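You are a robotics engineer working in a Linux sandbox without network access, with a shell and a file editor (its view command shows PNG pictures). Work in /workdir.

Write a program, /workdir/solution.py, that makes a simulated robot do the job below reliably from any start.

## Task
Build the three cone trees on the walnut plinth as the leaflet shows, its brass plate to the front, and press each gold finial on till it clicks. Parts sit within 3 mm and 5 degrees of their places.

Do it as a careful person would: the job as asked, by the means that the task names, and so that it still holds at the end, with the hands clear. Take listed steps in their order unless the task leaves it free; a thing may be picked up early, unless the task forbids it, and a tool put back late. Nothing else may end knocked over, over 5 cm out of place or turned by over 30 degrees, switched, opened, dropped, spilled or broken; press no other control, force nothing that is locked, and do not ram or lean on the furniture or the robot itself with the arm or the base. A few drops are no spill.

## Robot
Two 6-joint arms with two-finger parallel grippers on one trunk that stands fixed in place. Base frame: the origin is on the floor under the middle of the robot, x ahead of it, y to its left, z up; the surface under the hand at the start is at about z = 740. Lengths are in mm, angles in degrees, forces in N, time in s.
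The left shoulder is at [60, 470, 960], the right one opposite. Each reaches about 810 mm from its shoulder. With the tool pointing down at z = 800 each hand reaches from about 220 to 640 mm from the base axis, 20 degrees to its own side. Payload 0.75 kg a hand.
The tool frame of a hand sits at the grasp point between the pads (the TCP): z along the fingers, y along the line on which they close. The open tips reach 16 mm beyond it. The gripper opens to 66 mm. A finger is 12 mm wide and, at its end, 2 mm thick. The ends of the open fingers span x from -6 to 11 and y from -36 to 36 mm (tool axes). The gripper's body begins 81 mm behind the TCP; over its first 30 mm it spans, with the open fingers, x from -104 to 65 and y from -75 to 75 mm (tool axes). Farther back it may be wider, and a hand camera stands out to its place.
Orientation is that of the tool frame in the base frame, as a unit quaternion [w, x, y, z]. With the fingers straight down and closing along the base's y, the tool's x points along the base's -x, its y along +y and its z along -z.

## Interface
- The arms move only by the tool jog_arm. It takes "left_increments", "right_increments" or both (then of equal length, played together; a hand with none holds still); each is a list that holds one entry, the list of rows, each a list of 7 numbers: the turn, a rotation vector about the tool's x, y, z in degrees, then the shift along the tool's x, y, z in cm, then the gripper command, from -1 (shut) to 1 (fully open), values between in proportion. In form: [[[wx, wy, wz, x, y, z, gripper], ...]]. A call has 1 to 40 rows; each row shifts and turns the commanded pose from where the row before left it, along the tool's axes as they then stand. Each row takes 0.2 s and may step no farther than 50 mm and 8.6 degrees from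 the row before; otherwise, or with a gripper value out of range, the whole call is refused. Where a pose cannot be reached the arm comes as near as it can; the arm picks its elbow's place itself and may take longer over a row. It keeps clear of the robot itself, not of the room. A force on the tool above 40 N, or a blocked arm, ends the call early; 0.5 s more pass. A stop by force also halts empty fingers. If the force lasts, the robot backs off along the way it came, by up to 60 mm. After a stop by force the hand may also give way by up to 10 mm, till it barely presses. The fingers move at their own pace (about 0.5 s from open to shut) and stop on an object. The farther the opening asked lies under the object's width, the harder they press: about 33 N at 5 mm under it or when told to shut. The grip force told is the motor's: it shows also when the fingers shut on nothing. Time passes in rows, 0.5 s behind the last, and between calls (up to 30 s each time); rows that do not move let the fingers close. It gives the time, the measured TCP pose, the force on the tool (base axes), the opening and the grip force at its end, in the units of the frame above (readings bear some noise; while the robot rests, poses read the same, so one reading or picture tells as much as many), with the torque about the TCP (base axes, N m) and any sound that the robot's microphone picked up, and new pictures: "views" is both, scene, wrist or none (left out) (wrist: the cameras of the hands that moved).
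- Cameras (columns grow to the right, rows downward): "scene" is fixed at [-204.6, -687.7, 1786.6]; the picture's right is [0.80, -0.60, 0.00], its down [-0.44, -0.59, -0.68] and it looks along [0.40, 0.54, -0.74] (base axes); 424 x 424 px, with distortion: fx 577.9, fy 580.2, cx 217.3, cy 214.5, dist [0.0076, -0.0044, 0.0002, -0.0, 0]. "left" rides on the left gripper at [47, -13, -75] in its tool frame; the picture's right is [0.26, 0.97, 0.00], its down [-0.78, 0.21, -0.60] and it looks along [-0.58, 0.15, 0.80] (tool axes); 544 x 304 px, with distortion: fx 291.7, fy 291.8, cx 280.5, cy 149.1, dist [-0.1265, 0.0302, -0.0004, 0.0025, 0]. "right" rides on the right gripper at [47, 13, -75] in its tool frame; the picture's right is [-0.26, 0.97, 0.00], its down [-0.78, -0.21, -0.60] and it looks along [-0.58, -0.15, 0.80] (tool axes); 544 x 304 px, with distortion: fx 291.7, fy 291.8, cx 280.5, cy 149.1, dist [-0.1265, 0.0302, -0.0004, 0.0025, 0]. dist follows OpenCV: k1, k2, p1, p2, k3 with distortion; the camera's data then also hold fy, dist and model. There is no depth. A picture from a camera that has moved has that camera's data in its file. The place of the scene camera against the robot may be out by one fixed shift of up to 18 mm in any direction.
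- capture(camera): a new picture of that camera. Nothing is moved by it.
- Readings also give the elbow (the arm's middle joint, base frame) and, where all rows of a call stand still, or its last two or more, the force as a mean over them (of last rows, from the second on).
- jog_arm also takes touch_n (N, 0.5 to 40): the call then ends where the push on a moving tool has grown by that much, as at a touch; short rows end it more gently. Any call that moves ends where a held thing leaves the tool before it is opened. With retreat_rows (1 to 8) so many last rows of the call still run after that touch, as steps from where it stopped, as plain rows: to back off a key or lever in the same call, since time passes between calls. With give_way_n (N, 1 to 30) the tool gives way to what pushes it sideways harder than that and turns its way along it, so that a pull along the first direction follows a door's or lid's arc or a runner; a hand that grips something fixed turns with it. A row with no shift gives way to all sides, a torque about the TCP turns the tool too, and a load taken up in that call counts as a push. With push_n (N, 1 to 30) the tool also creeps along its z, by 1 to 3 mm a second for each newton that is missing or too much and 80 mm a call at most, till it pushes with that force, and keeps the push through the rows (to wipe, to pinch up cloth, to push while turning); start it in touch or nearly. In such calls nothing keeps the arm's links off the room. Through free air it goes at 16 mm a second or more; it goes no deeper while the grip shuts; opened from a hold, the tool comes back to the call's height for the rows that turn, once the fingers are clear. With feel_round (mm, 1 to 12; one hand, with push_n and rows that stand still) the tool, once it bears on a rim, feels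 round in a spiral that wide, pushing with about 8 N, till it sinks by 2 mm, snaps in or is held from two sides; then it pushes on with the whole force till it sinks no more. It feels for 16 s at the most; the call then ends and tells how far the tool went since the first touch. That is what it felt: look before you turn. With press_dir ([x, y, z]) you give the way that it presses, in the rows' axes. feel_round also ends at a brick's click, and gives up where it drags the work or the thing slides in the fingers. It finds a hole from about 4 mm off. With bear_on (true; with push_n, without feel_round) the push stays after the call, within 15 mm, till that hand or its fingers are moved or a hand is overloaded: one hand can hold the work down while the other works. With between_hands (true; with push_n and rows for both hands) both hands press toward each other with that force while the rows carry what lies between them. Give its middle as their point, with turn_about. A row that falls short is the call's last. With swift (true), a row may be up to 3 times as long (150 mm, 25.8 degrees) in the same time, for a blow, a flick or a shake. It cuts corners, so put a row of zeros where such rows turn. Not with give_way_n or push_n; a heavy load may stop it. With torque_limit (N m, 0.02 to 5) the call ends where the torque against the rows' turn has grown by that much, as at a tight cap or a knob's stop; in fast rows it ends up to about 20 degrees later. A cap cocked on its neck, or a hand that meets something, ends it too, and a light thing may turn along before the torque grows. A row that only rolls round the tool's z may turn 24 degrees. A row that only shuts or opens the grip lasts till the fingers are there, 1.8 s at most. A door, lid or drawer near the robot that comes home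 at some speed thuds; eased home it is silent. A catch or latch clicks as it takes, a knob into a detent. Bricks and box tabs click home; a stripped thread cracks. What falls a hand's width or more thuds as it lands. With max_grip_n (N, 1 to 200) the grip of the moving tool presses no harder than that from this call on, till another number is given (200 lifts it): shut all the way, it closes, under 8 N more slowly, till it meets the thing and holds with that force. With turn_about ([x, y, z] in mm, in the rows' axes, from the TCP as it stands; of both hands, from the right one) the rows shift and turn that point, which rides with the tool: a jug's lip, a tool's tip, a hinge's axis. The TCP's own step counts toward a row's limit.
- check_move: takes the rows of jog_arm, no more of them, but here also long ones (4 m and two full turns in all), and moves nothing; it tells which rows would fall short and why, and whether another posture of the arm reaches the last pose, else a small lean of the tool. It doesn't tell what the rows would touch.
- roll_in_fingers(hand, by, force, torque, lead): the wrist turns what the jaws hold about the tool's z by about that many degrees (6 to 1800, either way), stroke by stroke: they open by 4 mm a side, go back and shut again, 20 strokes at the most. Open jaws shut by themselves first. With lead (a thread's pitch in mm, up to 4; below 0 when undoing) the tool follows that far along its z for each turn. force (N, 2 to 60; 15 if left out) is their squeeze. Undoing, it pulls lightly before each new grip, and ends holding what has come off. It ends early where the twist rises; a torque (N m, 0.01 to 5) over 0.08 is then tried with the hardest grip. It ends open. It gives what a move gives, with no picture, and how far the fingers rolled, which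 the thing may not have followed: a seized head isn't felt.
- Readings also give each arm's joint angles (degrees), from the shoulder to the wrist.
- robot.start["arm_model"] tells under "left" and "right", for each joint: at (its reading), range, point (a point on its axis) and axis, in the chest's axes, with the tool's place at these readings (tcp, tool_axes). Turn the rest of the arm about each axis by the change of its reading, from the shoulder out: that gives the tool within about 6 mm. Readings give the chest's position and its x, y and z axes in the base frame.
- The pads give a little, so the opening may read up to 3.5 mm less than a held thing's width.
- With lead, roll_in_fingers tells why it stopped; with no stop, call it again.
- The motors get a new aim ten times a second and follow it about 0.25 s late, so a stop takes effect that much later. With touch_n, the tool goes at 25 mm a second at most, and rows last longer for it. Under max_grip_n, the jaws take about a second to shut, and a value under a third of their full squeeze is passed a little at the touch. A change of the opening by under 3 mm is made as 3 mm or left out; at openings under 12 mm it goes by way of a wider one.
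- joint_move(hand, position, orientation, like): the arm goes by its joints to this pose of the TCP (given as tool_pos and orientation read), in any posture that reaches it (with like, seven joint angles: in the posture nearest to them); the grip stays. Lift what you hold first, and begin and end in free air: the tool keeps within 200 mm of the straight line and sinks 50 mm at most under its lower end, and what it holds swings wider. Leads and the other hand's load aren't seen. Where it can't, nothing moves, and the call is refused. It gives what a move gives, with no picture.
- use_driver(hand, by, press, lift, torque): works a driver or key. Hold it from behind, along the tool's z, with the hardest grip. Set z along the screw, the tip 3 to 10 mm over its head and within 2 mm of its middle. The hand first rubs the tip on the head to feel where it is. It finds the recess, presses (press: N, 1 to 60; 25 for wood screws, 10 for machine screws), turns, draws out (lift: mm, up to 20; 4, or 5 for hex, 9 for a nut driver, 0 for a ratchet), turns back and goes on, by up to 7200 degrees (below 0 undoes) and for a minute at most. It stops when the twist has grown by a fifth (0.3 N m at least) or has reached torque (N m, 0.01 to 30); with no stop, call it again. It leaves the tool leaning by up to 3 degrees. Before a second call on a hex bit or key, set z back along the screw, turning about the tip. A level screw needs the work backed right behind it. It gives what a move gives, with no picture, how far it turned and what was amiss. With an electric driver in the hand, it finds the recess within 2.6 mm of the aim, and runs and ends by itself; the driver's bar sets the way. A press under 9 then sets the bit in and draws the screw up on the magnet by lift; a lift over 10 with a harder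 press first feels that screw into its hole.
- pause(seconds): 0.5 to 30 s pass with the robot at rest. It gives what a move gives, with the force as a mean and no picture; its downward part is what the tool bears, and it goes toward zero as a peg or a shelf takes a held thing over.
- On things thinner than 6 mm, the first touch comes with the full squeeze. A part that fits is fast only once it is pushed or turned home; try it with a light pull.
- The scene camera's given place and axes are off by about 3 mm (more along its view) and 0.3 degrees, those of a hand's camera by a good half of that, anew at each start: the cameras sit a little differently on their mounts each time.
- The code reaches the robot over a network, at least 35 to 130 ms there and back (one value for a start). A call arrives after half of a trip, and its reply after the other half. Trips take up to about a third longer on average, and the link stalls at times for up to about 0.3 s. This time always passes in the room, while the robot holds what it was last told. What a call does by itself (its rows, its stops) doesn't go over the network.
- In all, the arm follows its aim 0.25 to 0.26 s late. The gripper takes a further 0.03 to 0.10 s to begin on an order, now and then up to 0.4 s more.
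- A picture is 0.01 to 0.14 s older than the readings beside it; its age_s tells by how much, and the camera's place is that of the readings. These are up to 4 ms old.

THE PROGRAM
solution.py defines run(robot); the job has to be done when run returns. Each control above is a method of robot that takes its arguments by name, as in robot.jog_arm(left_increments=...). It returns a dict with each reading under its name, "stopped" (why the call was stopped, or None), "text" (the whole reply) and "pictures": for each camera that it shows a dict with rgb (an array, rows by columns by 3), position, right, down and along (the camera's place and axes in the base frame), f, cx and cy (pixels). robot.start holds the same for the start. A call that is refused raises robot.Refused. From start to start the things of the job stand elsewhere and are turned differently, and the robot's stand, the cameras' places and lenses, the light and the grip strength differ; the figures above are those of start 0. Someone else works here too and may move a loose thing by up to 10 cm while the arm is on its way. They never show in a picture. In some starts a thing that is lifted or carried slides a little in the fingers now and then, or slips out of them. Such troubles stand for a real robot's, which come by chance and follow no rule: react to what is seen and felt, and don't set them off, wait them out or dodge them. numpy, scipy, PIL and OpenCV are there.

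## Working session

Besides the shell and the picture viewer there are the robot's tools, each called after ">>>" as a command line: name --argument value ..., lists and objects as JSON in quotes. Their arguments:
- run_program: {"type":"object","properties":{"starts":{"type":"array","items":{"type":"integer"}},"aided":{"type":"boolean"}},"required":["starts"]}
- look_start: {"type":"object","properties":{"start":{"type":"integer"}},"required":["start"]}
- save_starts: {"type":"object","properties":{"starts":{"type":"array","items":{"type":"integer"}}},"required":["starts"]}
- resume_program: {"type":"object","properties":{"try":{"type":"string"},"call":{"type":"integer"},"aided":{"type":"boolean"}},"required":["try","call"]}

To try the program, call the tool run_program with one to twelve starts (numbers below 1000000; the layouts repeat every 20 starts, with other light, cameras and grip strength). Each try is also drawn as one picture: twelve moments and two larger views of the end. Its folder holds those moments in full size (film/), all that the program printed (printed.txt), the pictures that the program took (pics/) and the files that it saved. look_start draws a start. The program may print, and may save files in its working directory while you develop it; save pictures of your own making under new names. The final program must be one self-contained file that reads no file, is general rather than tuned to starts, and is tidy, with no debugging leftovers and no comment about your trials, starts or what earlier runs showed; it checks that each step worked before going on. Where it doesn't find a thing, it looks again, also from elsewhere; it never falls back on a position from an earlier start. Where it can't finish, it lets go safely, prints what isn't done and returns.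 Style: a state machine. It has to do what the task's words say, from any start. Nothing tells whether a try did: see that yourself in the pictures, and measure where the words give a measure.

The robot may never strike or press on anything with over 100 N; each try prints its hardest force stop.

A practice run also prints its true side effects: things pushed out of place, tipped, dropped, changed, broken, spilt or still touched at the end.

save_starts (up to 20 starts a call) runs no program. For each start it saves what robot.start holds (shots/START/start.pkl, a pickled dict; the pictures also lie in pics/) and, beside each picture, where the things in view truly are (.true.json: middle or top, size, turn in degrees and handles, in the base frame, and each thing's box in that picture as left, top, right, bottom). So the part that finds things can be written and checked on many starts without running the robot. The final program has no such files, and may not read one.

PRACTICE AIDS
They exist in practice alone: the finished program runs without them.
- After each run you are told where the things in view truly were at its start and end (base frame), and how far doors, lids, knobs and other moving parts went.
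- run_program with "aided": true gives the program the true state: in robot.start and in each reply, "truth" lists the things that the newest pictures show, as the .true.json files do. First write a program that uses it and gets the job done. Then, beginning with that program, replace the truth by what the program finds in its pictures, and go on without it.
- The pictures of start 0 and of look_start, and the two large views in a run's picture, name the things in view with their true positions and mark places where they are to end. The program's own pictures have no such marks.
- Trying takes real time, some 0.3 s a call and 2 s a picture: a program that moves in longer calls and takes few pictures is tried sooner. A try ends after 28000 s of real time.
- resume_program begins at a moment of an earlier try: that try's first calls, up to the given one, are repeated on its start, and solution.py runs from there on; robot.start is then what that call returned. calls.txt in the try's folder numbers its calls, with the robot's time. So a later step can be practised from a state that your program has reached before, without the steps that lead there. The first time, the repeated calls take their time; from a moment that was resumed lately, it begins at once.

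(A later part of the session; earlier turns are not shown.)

```bash
cd /workdir && cat runs/037_start100/log.txt | cut -c1-220 | head -150; cat dev/expR.py; cat dev/wrap.py
```

```text
[0 t0 c0] calibrate
   stock 18 [('short', 488, -8, 746, 0), ('long', 488, 62, 746, 0), ('mediu', 488, -78, 746, 0), ('broca', 239, -264, 746, 0), ('paisl', 473, -254, 746, 0), ('strip', 346, -241, 746, 0), ('spool', 245, -100, 746, 0), ('s
[48 t79 c17] choose
   == left short rod [487.7  -7.9 746.2] tilt 0 -> 0 None lean 35 q [ 55.4  56.8  55.6 -32.8  48.6  68.8]
[48 t79 c19] sight
      go left 2 [ 74.1  52.2  64.4 -32.8  29.9  49.3] miss [  4.    5.4 -17.3]
      go left 1 [63.8 50.2 60.  -3.6 44.3 15. ] miss [ 0.1 -0.4 -1.2]
   fit measured d [0.2 0.4 1.1] foot [ 353.5 -113.   775.1] tilt 0.0 sup 0.93 T[490.0, -80.0, 832.0] 0
[52 t106 c19] approach
      go left 1 [ 58.4  46.6  64.8 -33.   51.2  71.1] miss [-0.3  0.5 -0.6]
   fit approach d [1.  0.6 1. ] foot [488.5  -7.4 747.2] tilt 0.4 sup 0.53 T[490.0, -10.0, 822.0] 0
[55 t110 c19] grasp
   grip [-0.2  0.   4.6] lean 34.9 open 8.6 y off -0.1
[66 t122 c19] carry
   held 67 [-0.2  0.4  4.5] lean 34.2 side 0.6 sup 0.81 open 8.6 mid [488.1  -6.4 867.1] T[489.0, -9.0, 866.0] 1
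[67 t122 c19] mate
      go left 2 [64.9 47.6 64.9 -9.9 33.9 18.7] miss [-1.2  1.3 -0.6]
   held 69 [0.  0.4 4.5] lean 34.2 side 0.6 sup 0.91 open 8.6 mid [ 352.2 -111.7  867. ] T[353.0, -113.0, 866.0] 0
      sink 75 True 756:(-1.6 1.3 -7.2) 765:(-0.8 0.0 -0.3) 774:(-1.2 -0.5 -0.1) 783:(-0.8 -0.2 0.4) 792:(-0.7 -0.0 -0.8) 783:(1.7 -0.5 2.2) 780:(1.3 -1.8 2.1) 778:(0.6 -0.1 0.5) 776:(1.1 0.5 1.2) 773:(0.2 0.3 0.3) 771:(-
      sink 77 True 763:(-0.0 -0.6 0.4) 758:(0.8 -1.3 0.5)
      sink 80 True 756:(0.3 -1.0 0.9) 753:(0.6 -1.3 2.4) 751:(0.4 -1.3 2.5)
[80 t135 c20] release
[83 t139 c20] inspect
   fit see_placed d [-0.2 -0.5 -0.1] foot [ 353.2 -113.5  752.9] tilt 0.4 sup 0.62 T[355.0, -116.0, 828.0] 0
   book 0 short rod True 1
   book 0 short rod True 1
[84 t139 c20] choose
   == right long rod [487.8  62.2 746.2] tilt 0 -> 1 None lean 35 q [51.2 56.5 53.  -2.1 35.2  4.8]
[84 t139 c21] sight
      go left 1 [ -6.2 -26.2 114.1   4.8  91.5  -6.3] miss [-1.   2.4 -2.6]
      go right 2 [ 63.3  49.   63.7 -18.9  62.4  73.4] miss [  3.5  -5.4 -12. ]
      go right 1 [ 64.3  32.1  93.5 -14.   34.2  33.3] miss [ 1.  -1.8  0.4]
   fit measured d [0.4 0.2 0.6] foot [353.4  -8.3 774.6] tilt 0.0 sup 0.86 T[355.0, -116.0, 828.0] 0
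[89 t155 c21] approach
      go left 1 [ -3.8 -26.2 113.6   3.   91.9  -4.1] miss [-0.3 -0.5  0.2]
      go right 1 [51.4 43.6 67.7 -1.6 33.7  4.5] miss [-0.8  0.9 -1.6]
   fit approach d [-0.7  1.3 -0. ] foot [487.1  63.4 746.2] tilt 0.0 sup 0.79 T[489.0, 61.0, 842.0] 0
[93 t160 c21] grasp
   grip [3.5 0.  6.7] lean 35.0 open 8.4 y off 0.5
[103 t171 c21] carry
   held 104 [ 2.6 -0.   7.3] lean 30.8 side 0.2 sup 0.84 open 8.4 mid [485.7  62.6 888.8] T[488.0, 60.0, 889.0] 3
[104 t171 c21] mate
      go right 2 [ 62.9  29.9  92.3 -28.9  34.1  53.9] miss [ 0.5 -0.1  2.3]
   held 106 [ 2.6 -0.   7.3] lean 30.9 side 0.2 sup 0.80 open 8.4 mid [353.6  -8.5 889.8] T[355.0, -11.0, 889.0] 1
      sink 114 False 755:(-0.3 0.7 -1.6) 764:(-0.5 -1.3 -4.0) 773:(-0.7 -0.6 -0.3) 782:(-0.0 -0.1 -0.5) 791:(-0.7 1.3 2.0) 783:(-0.6 0.7 2.5) 780:(0.4 0.0 0.5) 777:(0.0 0.4 0.5) 775:(0.8 -0.6 -0.2) 773:(1.1 0.9 1.8) 770:
   held 116 [2.6 0.  7.3] lean 31.0 side 0.6 sup 0.66 open 8.6 mid [353.2  -9.3 873.1] T[354.0, -12.0, 873.0] 2
      sink 123 False 780:(-0.6 -1.8 -2.5) 783:(-1.6 -1.0 -2.1) 780:(1.2 0.1 0.7) 777:(-1.0 -0.6 -1.2) 773:(0.0 1.2 0.8) 771:(0.2 1.3 3.3) 768:(1.1 1.9 5.7) 766:(1.4 2.3 8.0)
   held 125 [2.5 0.  7.3] lean 31.2 side 0.4 sup 0.73 open 8.6 mid [353.8  -7.5 872.7] T[356.0, -10.0, 872.0] 4
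      sink 133 False 780:(-1.0 -1.7 -3.4) 783:(-0.7 -0.2 -1.7) 780:(-0.4 -0.2 -0.5) 777:(0.1 -0.4 -0.5) 774:(0.4 0.9 0.3) 772:(1.0 0.9 2.8) 769:(1.2 1.0 5.3) 768:(1.4 1.8 5.9) 766:(1.9 1.7 7.9)
   held 135 [ 2.6 -0.   7.3] lean 30.9 side 0.2 sup 0.73 open 8.6 mid [353.3  -9.5 875.3] T[355.0, -12.0, 875.0] 3
      sink 142 False 780:(0.5 -1.8 -1.0) 783:(-0.0 1.0 0.4) 780:(-0.9 -1.7 -0.7) 777:(-0.2 -1.0 -1.2) 773:(0.3 0.8 1.0) 771:(0.8 1.5 3.5) 768:(1.4 2.1 5.8) 766:(1.6 2.2 8.0)
   held 144 [ 2.5 -0.   7.3] lean 31.2 side 0.3 sup 0.69 open 8.6 mid [353.   -7.2 872.4] T[355.0, -9.0, 872.0] 4
      sink 152 False 780:(-0.4 -0.9 -3.4) 783:(-0.5 -0.5 -2.9) 780:(-0.6 -0.5 -0.0) 777:(0.0 -0.5 0.5) 775:(0.8 -1.2 -0.4) 773:(1.4 0.9 1.6) 770:(1.5 0.9 4.1) 768:(1.7 1.4 5.9) 766:(1.8 1.7 7.7)
   held 154 [2.5 0.1 7.3] lean 31.5 side 0.8 sup 0.76 open 8.6 mid [354.5  -9.  872.7] T[357.0, -11.0, 872.0] 5
      sink 162 False 780:(-0.5 -1.4 -3.2) 783:(-0.3 -0.8 -2.3) 780:(-0.1 0.3 0.1) 777:(0.7 -0.2 0.2) 775:(-0.2 -0.6 -0.4) 772:(0.0 0.3 1.5) 770:(0.7 0.8 3.9) 768:(1.5 1.6 6.0) 766:(2.2 3.1 8.1)
   held 164 [ 2.1 -0.   7.6] lean 34.8 side 0.5 sup 0.77 open 8.6 mid [358.7  -7.4 873.9] T[360.0, -10.0, 874.0] 5
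      sink 172 False 780:(0.3 -2.4 -2.4) 783:(0.2 -0.9 -2.3) 780:(1.5 1.4 2.3) 777:(-0.6 0.0 -0.5) 774:(-1.3 -0.5 0.4) 772:(-0.1 1.3 2.5) 769:(1.2 2.0 5.1) 768:(1.3 2.0 6.1) 766:(1.0 1.9 8.0)
   held 174 [ 2.1 -0.   7.6] lean 34.6 side 0.3 sup 0.78 open 8.6 mid [350.3 -11.1 872. ] T[351.0, -14.0, 872.0] 2
   TROUBLE 174 the long rod did not go on
[174 t228 c22] recover
[177 t231 c22] carry
   held 178 [ 2.1 -0.   7.6] lean 34.7 side 0.3 sup 0.81 open 8.6 mid [351.2 -12.5 885.4] T[352.0, -15.0, 885.0] 3
[178 t231 c22] sight
      go right 2 [ 74.1  35.7  89.6 -40.5  29.1  64.3] miss [ 2.6 -0.8 -0.6]
   held 180 [ 2.2 -0.   7.6] lean 34.8 side 0.3 sup 0.77 open 8.6 mid [273.5  62.3 864.2] T[275.0, 60.0, 864.0] 0
      go right 2 [57.8 29.3 86.7 -0.  63.7 75.6] miss [-0.3  1.6  1.8]
   held 182 [2.2 0.  7.5] lean 35.0 side 0.2 sup 0.95 open 8.6 mid [326.3 -77.  885. ] T[329.0, -79.0, 885.0] 35
   fit measured d [-0.8 -0.8  0.5] foot [352.6  -9.1 775. ] tilt 0.0 sup 0.59 T[355.0, -116.0, 828.0] 0
[182 t238 c23] mate
      go right 2 [ 65.1  30.5  93.6 -40.3  35.3  70.7] miss [ 0.6 -0.6 -1.4]
   held 184 [ 2.2 -0.   7.5] lean 34.8 side 0.3 sup 0.83 open 8.6 mid [353.   -9.8 886.4] T[354.0, -12.0, 886.0] 2
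      sink 192 False 780:(-0.7 -2.1 -3.3) 784:(-2.1 -1.1 -3.1) 792:(-0.1 -1.3 -2.0) 783:(-0.6 0.7 0.3) 780:(0.2 -0.2 -0.4) 778:(-0.0 0.4 0.3) 775:(-0.1 -0.5 0.1) 773:(0.6 -0.5 1.2) 770:(1.4 0.5 3.9) 768:(1.2 2.0 6.1) 766
   held 194 [2.1 0.1 7.6] lean 34.9 side 0.5 sup 0.74 open 8.6 mid [351.9  -8.5 874.2] T[353.0, -11.0, 874.0] 3
      sink 202 False 780:(-0.5 -0.2 -2.2) 783:(-1.5 -0.2 -2.8) 780:(0.3 1.7 1.0) 778:(0.3 1.4 0.5) 775:(-0.6 -0.4 -0.9) 773:(-0.1 -0.0 1.0) 770:(1.3 2.0 3.3) 768:(1.7 2.4 5.8) 766:(2.3 3.2 8.1)
   held 204 [2.1 0.  7.6] lean 34.9 side 0.5 sup 0.76 open 8.6 mid [354.1  -8.8 873.8] T[356.0, -11.0, 874.0] 3
      sink 212 False 780:(0.0 -1.5 -2.5) 783:(0.2 0.5 -1.8) 780:(-0.4 0.9 1.5) 778:(-0.3 0.9 0.6) 776:(0.3 -0.4 0.1) 773:(0.7 0.8 0.9) 771:(1.3 1.6 3.4) 768:(1.8 2.0 5.5) 766:(2.8 2.5 7.9)
   held 214 [ 2.1 -0.   7.6] lean 34.9 side 0.2 sup 0.85 open 8.6 mid [351.3 -10.5 873.8] T[353.0, -13.0, 874.0] 3
      sink 222 False 780:(-0.1 -1.2 -2.5) 783:(0.1 -0.4 -1.5) 780:(-0.1 -0.5 0.5) 778:(-0.1 -0.9 -1.0) 774:(-0.0 -0.9 -0.3) 772:(0.4 1.2 2.1) 769:(1.8 2.4 4.5) 768:(2.1 1.6 5.9) 766:(1.9 2.5 8.0)
   held 224 [2.1 0.  7.6] lean 35.1 side 0.5 sup 0.80 open 8.6 mid [352.8  -8.9 874.1] T[355.0, -11.0, 874.0] 4
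      sink 232 False 780:(0.8 -2.0 -2.5) 783:(-0.9 -0.5 -2.2) 780:(0.2 0.9 0.8) 778:(-0.5 0.7 -0.0) 775:(-0.4 -0.3 -0.6) 772:(1.0 1.3 1.2) 770:(2.1 2.7 3.5) 768:(1.5 2.5 6.0) 766:(2.0 2.9 7.9)
   held 234 [2.1 0.1 7.6] lean 35.2 side 0.7 sup 0.78 open 8.6 mid [352.6 -10.3 873.7] T[355.0, -12.0, 874.0] 4
      sink 242 False 780:(-0.5 -1.3 -2.6) 783:(-0.8 -0.4 -1.3) 780:(0.6 0.2 -0.4) 778:(0.4 1.1 -0.0) 775:(0.2 1.5 -0.1) 772:(0.7 1.0 0.9) 770:(1.0 1.2 3.4) 768:(1.1 1.2 5.8) 766:(2.2 2.3 7.7)
   held 244 [2.1 0.  7.6] lean 35.1 side 0.4 sup 0.80 open 8.6 mid [356.6  -8.4 873.8] T[360.0, -10.0, 874.0] 5
      sink 253 False 780:(1.4 -2.2 -2.7) 783:(0.7 -0.2 -1.9) 780:(0.2 -0.0 0.4) 778:(-0.8 0.8 0.7) 776:(-1.4 -0.8 -1.7) 773:(0.0 2.0 0.9) 771:(0.1 1.3 2.7) 768:(0.2 1.4 5.1) 768:(0.7 1.9 5.9) 766:(1.5 2.6 7.7)
   held 255 [2.1 0.1 7.6] lean 35.3 side 0.9 sup 0.81 open 8.6 mid [350.8  -9.  874.5] T[355.0, -11.0, 875.0] 6
   TROUBLE 255 the long rod did not go on
[255 t296 c24] recover
[258 t300 c24] survey
      go right 2 [ -5.  -26.6 114.4   2.5  92.4  -5.6] miss [-2.5 -0.5 -0.9]
      go left 1 [  0.6 -27.  120.5   1.2  95.9  -9.3] miss [ 0.3 -0.2  0.2]
      go left 1 [ 24.5   3.3  87.   11.4 107.5  25.7] miss [ 0.6 -0.7 -2. ]
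      go left 1 [ 31.8  34.4  48.6  12.4  94.8 102.8] miss [ 1.3  0.7 -5.1]
      go left 1 [61.1  7.7 84.9  8.4 93.6 41.5] miss [-0.2 -0.3 -0.6]
      go left 1 [55.3  7.1 79.3  3.2 92.7 -5. ] miss [ 0.4 -0.2  0.6]
      go left 1 [ 46.5   6.7  80.7   0.7 102.  -14. ] miss [-1.2  0.6 -1.1]
      go left 1 [ 54.5  11.8  79.2  -2.9  96.5 -35.6] miss [-0.7 -0.7  0.4]
      go left 1 [ 62.2  28.4  62.5 -32.3 109.1 -63.8] miss [-0.3 -0.3 -1.4]
      go left 1 [ 36.6  32.5  46.8   3.2  99.7 -83.4] miss [ 2.4  0.4 -1.7]
      go left 1 [ -6.1  10.5  75.1   4.   94.4 -96.1] miss [-2.3  3.1 -1.1]
      go left 1 [  8.2 -26.  125.3 -17.5  76.  -97.8] miss [ 0.2 -1.3  0.7]
      go left 1 [ -3.8 -26.1 113.4   2.8  92.3  -3.8] miss [-1.1  0.2  1.2]
      go right 1 [  0.2 -27.4 121.   -0.4  96.3 -10.2] miss [-0.2 -1.5  0.8]
   held 284 [2.3 0.2 7.5] lean 40.3 side 0.1 sup 0.82 open 8.6 mid [ 263.8 -466.9 1056.9] T[266.0, -468.0, 1057.0] 51
      go right 1 [ 24.7   3.7  87.3   9.6 107.9  25.6] miss [ 2.1  1.4 -4.3]
   held 286 [2.3 0.3 7.5] lean 40.1 side 0.0 sup 0.85 open 8.6 mid [ 359.3 -308.2 1077.4] T[362.0, -310.0, 1077.0] 62
      go right 1 [ 32.   33.7  49.5  11.2  94.9 102.3] miss [ 0.   0.7 -3. ]
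   held 288 [2.3 0.1 7.5] lean 40.3 side 0.2 sup 0.81 open 8.6 mid [ 488.8 -181.7 1033.3] T[491.0, -186.0, 1034.0] 51
      go right 1 [61.1  7.  85.5  6.9 94.4 40.5] miss [-1.4 -1.8  0.6]
   held 290 [2.3 0.2 7.4] lean 40.5 side 0.1 sup 0.76 open 8.6 mid [ 240.8 -122.9 1057.1] T[244.0, -124.0, 1057.0] 50
      go right 1 [55.1  7.  79.3  2.  92.8 -5.3] miss [1.7 2.2 1.1]
   held 292 [2.3 0.1 7.5] lean 40.3 side 0.2 sup 0.65 open 8.6 mid [ 292.2 -119.6 1091.6] T[295.0, -120.0, 1092.0] 41
      go right 1 [ 46.3   6.5  81.   -0.8 102.6 -14.6] miss [-0.8 -1.1 -0.9]
   held 294 [2.3 0.2 7.4] lean 40.4 side 0.2 sup 0.70 open 8.6 mid [ 321.2 -189.8 1085.1] T[324.0, -190.0, 1085.0] 52
      go right 1 [ 54.2  11.6  79.9  -4.4  96.6 -36.4] miss [ 0.8  0.  -1.2]
   held 296 [2.3 0.3 7.5] lean 40.1 side 0.1 sup 0.63 open 8.6 mid [ 300.3 -135.3 1055.2] T[302.0, -135.0, 1055.0] 51
      go right 1 [ 62.2  28.2  62.7 -33.6 109.7 -64.2] miss [-0.9  0.7 -1.1]
   held 298 [ 0.4 -0.2  8.7] lean 37.8 side 0.7 sup 0.65 open 8.6 mid [ 333.9 -114.  1040. ] T[335.0, -113.0, 1040.0] 82
      go right 1 [ 36.7  32.6  46.8   1.7 100.9 -83.9] miss [ 1.7 -0.5 -1.6]
   held 300 [ 0.4 -0.1  8.7] lean 37.8 side 0.4 sup 0.87 open 8.6 mid [ 450.9 -141.6 1058.3] T[452.0, -143.0, 1059.0] 41
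      go right 1 [ -5.9   9.9  76.3   2.2  94.1 -96.2] miss [-2.9 -2.9 -1.6]
   held 302 [ 0.5 -0.1  8.6] lean 38.1 side 0.5 sup 0.85 open 8.6 mid [ 466.7 -481.4 1088.8] T[468.0, -483.0, 1090.0] 40
      go right 1 [  8.  -26.2 125.4 -18.9  76.9 -98.4] miss [-0.3  0.4  2.2]
   held 304 [-1.8 -0.6  9.6] lean 32.4 side 1.3 sup 0.70 open 8.6 mid [ 290.  -474.  1034.5] T[290.0, -473.0, 1034.0] 62
      go right 1 [ -3.5 -26.4 114.    1.3  92.5  -4.2] miss [-0.8  0.6  0.5]
   fit find_plinth d [-0.9 -0.8  0.3] foot [ 354.1 -168.4  774.3] tilt 90.0 sup 0.71 T[355.0, -116.0, 828.0] 0
   stock 16 [('mediu', 488, -78, 746, 0), ('broca', 238, -263, 745, 0), ('paisl', 472, -253, 746, 0), ('strip', 345, -240, 746, 0), ('spool', 257, 15, 746, 0), ('spool', 535, 6, 746, 0), ('spool', 243, -99, 746, 0), ('sm
[305 t379 c41] carry
   held 306 [-2.2 -0.3 10. ] lean 33.7 side 0.7 sup 0.72 open 8.6 mid [ 301.8 -479.3 1090.5] T[302.0, -481.0, 1091.0] 41
[306 t379 c41] sight
      go right 2 [60.4 23.3 99.1  1.6 37.5 -3. ] miss [ 0.4 -4.7 -9.4]
   held 308 [-2.2 -0.2 10. ] lean 33.9 side 0.7 sup 0.71 open 8.6 mid [305.7 -24.2 890.7] T[355.0, -116.0, 828.0] 0
      go right 2 [70.5 42.6 73.2 -9.4 47.8 30. ] miss [ 0.8 -3.7 -6.4]
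   held 310 [-2.2 -0.4 10. ] lean 33.9 side 0.9 sup 0.71 open 8.6 mid [282.9  75.2 846.6] T[285.0, 73.0, 847.0] 23
   fit measured d [-0.3  1.1  0.3] foot [352.8  -7.7 774.7] tilt 0.0 sup 0.87 T[355.0, -116.0, 828.0] 0
[310 t401 c42] mate
      go right 2 [ 65.1  29.9  93.9 -37.5  35.1  69.1] miss [ 0.3 -0.6 -0.1]
   held 312 [-0.1 -0.2  8.4] lean 38.4 side 0.5 sup 0.82 open 8.6 mid [353.3  -8.1 887.4] T[353.0, -11.0, 887.0] 7
      sink 320 False 780:(0.7 -0.2 -2.3) 785:(0.2 0.5 -1.8) 792:(0.2 -0.0 -0.9) 783:(0.7 0.3 2.0) 780:(0.3 -0.1 1.3) 777:(0.1 -0.6 -0.3) 774:(0.3 0.4 -0.0) 772:(1.1 1.2 2.3) 769:(1.6 1.9 4.8) 768:(2.1 2.7 5.9) 766:(2.2 3
   held 322 [-0.  -0.2  8.3] lean 38.5 side 0.3 sup 0.78 open 8.6 mid [352.7  -8.4 874.5] T[352.0, -12.0, 874.0] 3
      sink 330 False 780:(-0.1 -0.9 -1.5) 783:(0.5 -0.8 -1.8) 780:(0.9 0.3 1.3) 777:(0.6 0.4 0.7) 775:(0.2 -0.1 0.6) 773:(0.0 -0.0 1.4) 770:(1.1 2.6 3.6) 768:(1.4 3.1 5.8) 766:(2.1 2.8 7.9)
   held 332 [-0.  -0.3  8.3] lean 38.2 side -0.1 sup 0.80 open 8.6 mid [353.5  -7.2 872.8] T[353.0, -10.0, 873.0] 3
      sink 340 False 780:(-0.9 -0.3 -3.1) 783:(-0.9 1.7 -2.4) 780:(-0.6 0.1 0.1) 777:(0.6 0.4 0.6) 775:(-0.3 -1.6 -0.5) 773:(0.6 -0.1 1.1) 770:(0.8 0.7 3.7) 768:(0.9 1.3 6.1) 766:(2.0 3.1 7.9)
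   held 342 [-0.  -0.3  8.3] lean 38.4 side 0.2 sup 0.81 open 8.6 mid [352.3 -10.1 874.7] T[352.0, -13.0, 875.0] 3
      sink 350 False 780:(0.8 -1.9 -1.4) 783:(-0.2 -1.2 -0.3) 780:(-1.1 -0.2 -0.2) 777:(-0.7 -1.0 -1.0) 774:(-0.3 -0.9 -0.2) 771:(0.7 1.1 2.4) 769:(1.3 2.1 5.0) 767:(1.7 2.5 6.2) 765:(2.5 2.5 7.7)
   held 352 [ 0.  -0.3  8.3] lean 38.2 side -0.1 sup 0.84 open 8.6 mid [352.2  -8.6 871.9] T[352.0, -11.0, 873.0] 3
      sink 360 False 780:(-0.3 -2.1 -3.6) 783:(-0.6 -1.2 -3.3) 780:(1.3 -0.2 0.0) 777:(-0.1 0.2 -0.1) 775:(-0.5 0.1 0.3) 772:(0.6 -0.0 1.5) 770:(1.2 0.9 3.7) 767:(1.9 2.0 6.0) 765:(1.8 1.9 8.0)
   held 362 [-0.  -0.2  8.3] lean 38.6 side 0.5 sup 0.80 open 8.6 mid [352.6  -9.2 872.8] T[353.0, -12.0, 874.0] 4
      sink 370 False 780:(-1.1 -0.4 -3.3) 783:(-0.3 -0.1 0.2) 780:(0.5 3.1 1.0) 777:(1.1 0.2 -0.1) 775:(-0.8 0.6 -0.1) 772:(-0.0 0.8 1.1) 770:(1.0 1.5 3.5) 767:(2.3 2.6 5.7) 765:(1.9 1.8 7.7)
   held 372 [-0.1 -0.2  8.3] lean 38.9 side 0.6 sup 0.77 open 8.6 mid [356.7  -6.4 874.5] T[357.0, -9.0, 875.0] 5
      sink 380 False 780:(1.1 0.4 -1.4) 783:(0.3 -1.4 -3.0) 780:(-0.7 1.4 0.3) 777:(-0.2 0.6 0.5) 775:(0.1 -0.2 -0.0) 773:(0.4 0.7 0.6) 770:(1.0 2.1 3.0) 768:(0.8 1.9 5.5) 765:(0.9 2.1 7.9)
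STEPS = [LEAFLET[0], LEAFLET[5]]
def _wanted(s):
    step = s.step(); return {t: STEPS[step][t] for t, p in enumerate(s.trees) if len(p) == step < 2}
def _way(s, tree):
    hole, parts = s.holes[tree], s.trees[tree]
    return Pose(hole + STEPS[min(len(parts), 1)][tree].seat * UP), parts[0].top() if parts else hole
Scene.wanted, Scene.way_onto = _wanted, _way
_choose = Job.choose
def choose(j):
    for tree, parts in enumerate(j.scene.trees):
        if len(parts) == 2 and not j.presses[tree]:
            j.presses[tree] += 1; j.move = j.plan_press(tree); return j.press
    return _choose(j) if j.scene.wanted() else j.finish
Job.choose = choose
def observer(j, hand, spot):
    o = j.other(hand); eye = o.view.from_tool()
    az, lean, reach, u, v = j.rng.uniform((-180, 20, 130, 0.3, 0.1), (180, 100, 260, 0.7, 0.4), (6000, 5)).T
    rots = attitude(az, lean); spots = eye.eye + reach[:, None] * eye.rays(np.column_stack([u, v]) * eye.size)
    places = spot - (rots @ spots[..., None])[..., 0]; b = unit(places + rots @ eye.eye - spot)
    keep = np.flatnonzero((np.abs(b @ hand.pose()[0][:, 0]) > 0.8) & (b[:, 2] < 0.3))
    q, gap = j.space(o).along(rots[keep, None], places[keep, None])
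    cost = np.where(gap > 20, reach[keep] / 100 + 3 * np.abs(b[keep, 2]), np.inf)
    if cost.min() < np.inf: j.go(o, q[cost.argmin(), 0]); return o
_bear = Hand.bear_down
def bear_down(hand, rot, pos, contact):
    j = DEV['job']
    try: o = observer(j, hand, pos + rot @ contact - 10 * UP)
    except Trouble: o = None
    def see(tag):
        if o:
            o.look(); log('   SEE', tag, DEV['rec'].n, [(t['name'].split()[-1], t['centre'], t['tilt'], t['yaw']) for t in DEV['rec'].truth if np.linalg.norm((t['centre'] - pos - rot @ contact)[:2]) < 25])
    log('   SEE toolx', rot[:, 0], 'hole', j.scene.holes[j.move.tree]); see(0)
    push = hand.push
    hand.push = lambda *a: (push(*a), max(a[-1]) > 3 and see(max(a[-1])))
    try: _bear(hand, rot, pos, contact)
    finally: del hand.push
    see(0)
    if o: j.park(o)
Hand.bear_down = bear_down


# ===== development wrapper (not part of the final program)
import pickle, time, traceback, sys
np.set_printoptions(precision=1, suppress=True, linewidth=170)
LOGF = None
def log(*a): print(*a, file=LOGF, flush=True)
class Recorder:
    def __init__(s, robot):
        s.robot, s.start, s.Refused, s.n, s.t = robot, robot.start, robot.Refused, 0, 0
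        s.f = open('tape0000.pkl', 'wb'); pickle.dump(dict(robot.start), s.f); s.truth = []
    def __getattr__(s, name):
        def call(**k):
            r = getattr(s.robot, name)(**k); s.n += 1; s.t = r.get('t', s.t)
            if s.f.tell() > 33e6: s.f = open('tape%04d.pkl' % s.n, 'wb')
            pickle.dump((name, k, dict(r)), s.f); s.f.flush()
            if name == 'capture': s.truth = r.get('truth') or []
            odd = [l for l in r['text'].split('\n') if l.startswith('heard') or 'reach' in l]
            if r.get('stopped') or odd: log('      !!', s.n, r.get('stopped'), odd)
            return r
        return call
DEV = {}
def wrap(owner, name, after=None, before=None):
    fn = getattr(owner, name) if not isinstance(owner, dict) else owner[name]
    def w(*a, **k):
        if before: before(*a, **k)
        r = fn(*a, **k)
        if after: after(r, *a, **k)
        return r
    w.__name__ = name
    if isinstance(owner, dict): owner[name] = w
    else: setattr(owner, name, w)
def tilt(p): return angle_between(p.axis, UP)
def near_truth(name, P):
    T = [t for t in DEV['rec'].truth if name.split()[-1] in t['name']]
    if not T: return ''
    t = min(T, key=lambda t: np.linalg.norm(np.array(t['centre']) - P)); return f"T{t['centre']} {t['tilt']}"
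def instrument():
    rec = lambda: DEV['rec']
    for n in [n for n in ('calibrate survey choose approach grasp carry sight mate leave release recover finish press inspect straighten').split() if hasattr(Job, n)]:
        wrap(Job, n, before=lambda j, n=n: log(f'[{rec().n} t{rec().t:.0f} c{time.process_time():.0f}] {n}'))
    def chosen(r, j):
        m = j.move
        if m: log('   ==', m.hand.name, ('press ' if r.__name__ == 'press' else '') + m.part.kind.name, m.part.pose.foot, 'tilt %.0f' % tilt(m.part.pose), '->', m.tree, m.rest and (m.rest.foot, m.rest.axis), 'lean %.0f' % angle_between(-m.rot[:, 2], m.part.pose.axis), 'q', m.hand.kin.joints(m.rot, grip_pose(j.scene, m.part, m.rot)[0]))
    wrap(Job, 'choose', after=chosen, before=lambda j: open('state_%d.pkl' % rec().n, 'wb').write(freeze(j)))
    def stock(r, s, plan, held=None): log('   stock', len(s.loose), [(p.kind.name.split()[0][:5], *p.pose.foot.round().astype(int).tolist(), round(tilt(p.pose))) for p in s.loose], 'holes', s.holes.ravel())
    wrap(Scene, 'take_stock', after=stock)
    wrap(Job, 'review', before=lambda j: j.tours and log('   REVIEW', *[(p.middle() - h)[:2] for h, t in zip(j.scene.holes, j.scene.trees) for p in (t[3], t[5])]))
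    wrap(Job, 'plan_nudge', after=lambda m, j, tree, part: log('   NUDGE', m.hand.name, part.kind.name, tree, 'lean %.0f' % angle_between(-m.rot[:, 2], UP)))
    FITS = open('fits.pkl', 'wb')
    wrap(HandView, '__init__', after=lambda r, v, *a: setattr(v, 'n', rec().n))
    def record(who, r, shape, guess, views, spread, pivot):
        name = next((k.name for st in LEAFLET for k in st if k.shape is shape), None) or next(k for k, v in globals().items() if v is shape)
        vs = [(v.n, v.rot, v.eye, [(a, b, [x.corners.astype('f4') for x in c]) for a, b, c in v.screens], v.tool) for v in views]
        pickle.dump(dict(who=who, name=name, n=rec().n, guess=(guess.foot, guess.axis), spread=spread, pivot=pivot, views=vs, pose=(r[0].foot, r[0].axis), support=r[1], truth=rec().truth), FITS); FITS.flush()
    def fitted(r, shape, guess, views, spread, pivot=0.0):
        who = sys._getframe(2).f_code.co_name
        if who == 'look' and spread is IN_HAND: record(who, r, shape, guess, views, spread, pivot)
        if who in ('resting_pose', 'find_rods', '<listcomp>', '<genexpr>', 'look', 'fit_finial', 'find_fallen'): return
        record(who, r, shape, guess, views, spread, pivot)
        log('   fit', who, 'd', r[0].at(pivot) - guess.at(pivot), 'foot', r[0].foot, 'tilt %.1f sup %.2f' % (tilt(r[0]), r[1]), near_truth(DEV['job'].move.part.kind.name, r[0].foot) if DEV['job'].move else '')
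    wrap(globals(), 'fit_pose', after=fitted)
    def looked(r, h):
        p = h.load.pose; log('   held', rec().n, p.at(h.kind.grip), 'lean %.1f side %.1f sup %.2f' % (np.degrees(np.arctan2(-p.axis[0], -p.axis[2])), np.degrees(p.axis[1]), h.support), 'open', h.hand.opening, 'mid', h.pose().at(h.kind.shape.height / 2), near_truth(h.kind.name, h.pose().foot))
    wrap(Hold, 'look', after=looked)
    def held(r, h, hand, part): log('   grip', h.gripped.at(h.kind.grip), 'lean %.1f' % np.degrees(np.arctan2(-h.gripped.axis[0], -h.gripped.axis[2])), 'open', hand.opening, 'y off %.1f' % part.pose.within(*hand.pose()).at(h.kind.grip)[1])
    wrap(Hold, '__init__', after=held)
    def moved(r, h, foot, **k): DEV.setdefault('mv', []).append((foot[2], h.pose().foot - foot))
    wrap(Hold, 'move', after=moved)
    def flush(tag):
        def f(r, h, *a, **k): log('     ', tag, rec().n, r if r is not None else '', ' '.join('%.0f:(%.1f %.1f %.1f)' % (z, *e) for z, e in DEV.pop('mv', [])))
        return f
    wrap(Hold, 'sink', after=flush('sink')); wrap(Hold, 'centre', after=flush('centre'))
    wrap(globals(), 'collar_on', after=lambda r, cone, views: log('   collar', r and (r.foot - cone.top())[2]))
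    def pushed(r, hand, rot, pos, contact, force): log('      push', max(force), 'z %.1f' % (hand.pose()[1] + hand.pose()[0] @ contact)[2], hand.pose()[1] + hand.pose()[0] @ contact - pos - rot @ contact, np.array(hand.reply[hand.name + '_force']), hand.opening)
    wrap(Hand, 'push', after=pushed)
    def travelled(r, hand, corners, *a, **k):
        if DEV['job'].scene: log('      go', hand.name, len(corners), hand.q, 'miss', hand.pose()[1] - hand.kin.pose(corners[-1])[1])
    wrap(Hand, 'travel', after=travelled)
    wrap(Scene, 'sits', after=lambda r, s, tree, part, views: log('   book', tree, part.kind.name, r, len(views)))
    wrap(Trouble, '__init__', before=lambda s, *a: log('   TROUBLE', rec().n, *a))
    wrap(Job, '__init__', before=lambda j, r: DEV.update(job=j))
import io, base64, zlib
def freeze(job):
    class P(pickle.Pickler):
        def persistent_id(s, o):
            if o is DEV['rec']: return ('robot',)
            if isinstance(o, Kind): return ('kind',) + next((i, k) for i, st in enumerate(LEAFLET) for k, x in enumerate(st) if x is o)
            if isinstance(o, type) and o.__name__ in ('Job Hand Kinematics Scene Block Part Pose Move').split(): return ('cls', o.__name__)
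            if isinstance(o, dict) and 'text' in o or isinstance(o, View): return ('none',)
    f = io.BytesIO(); d = {k: v for k, v in job.__dict__.items() if k not in ('move', 'hold')}; P(f).dump(d); return f.getvalue()
def thaw(data):
    class U(pickle.Unpickler):
        def persistent_load(s, p):
            return {'robot': lambda: DEV['rec'], 'kind': lambda: LEAFLET[p[1]][p[2]], 'cls': lambda: globals()[p[1]], 'none': lambda: None}[p[0]]()
    return U(io.BytesIO(data)).load()
RESUME = None
def real_run(robot):
    job = Job(robot)
    if RESUME:
        job.__dict__.update(thaw(zlib.decompress(base64.b64decode(RESUME[1])))); robot.n = RESUME[0]
        for h in job.hands: h.read(robot.start) if h.name + '_opening' in robot.start else None; h.look()
        job.calibrate = job.choose
    job.run()
def run(robot):
    global LOGF
    LOGF = open('log.txt', 'w'); DEV['rec'] = Recorder(robot); instrument()
    try: real_run(DEV['rec'])
    except Exception:
        log(traceback.format_exc()); print(traceback.format_exc()[-200:])
    s = DEV['job'].scene
    print('built', [len(t) for t in s.trees] if s else None, 'calls', DEV['rec'].n, 'cpu %.0f' % time.process_time(), 'MB', __import__('resource').getrusage(0).ru_maxrss // 1024)
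```

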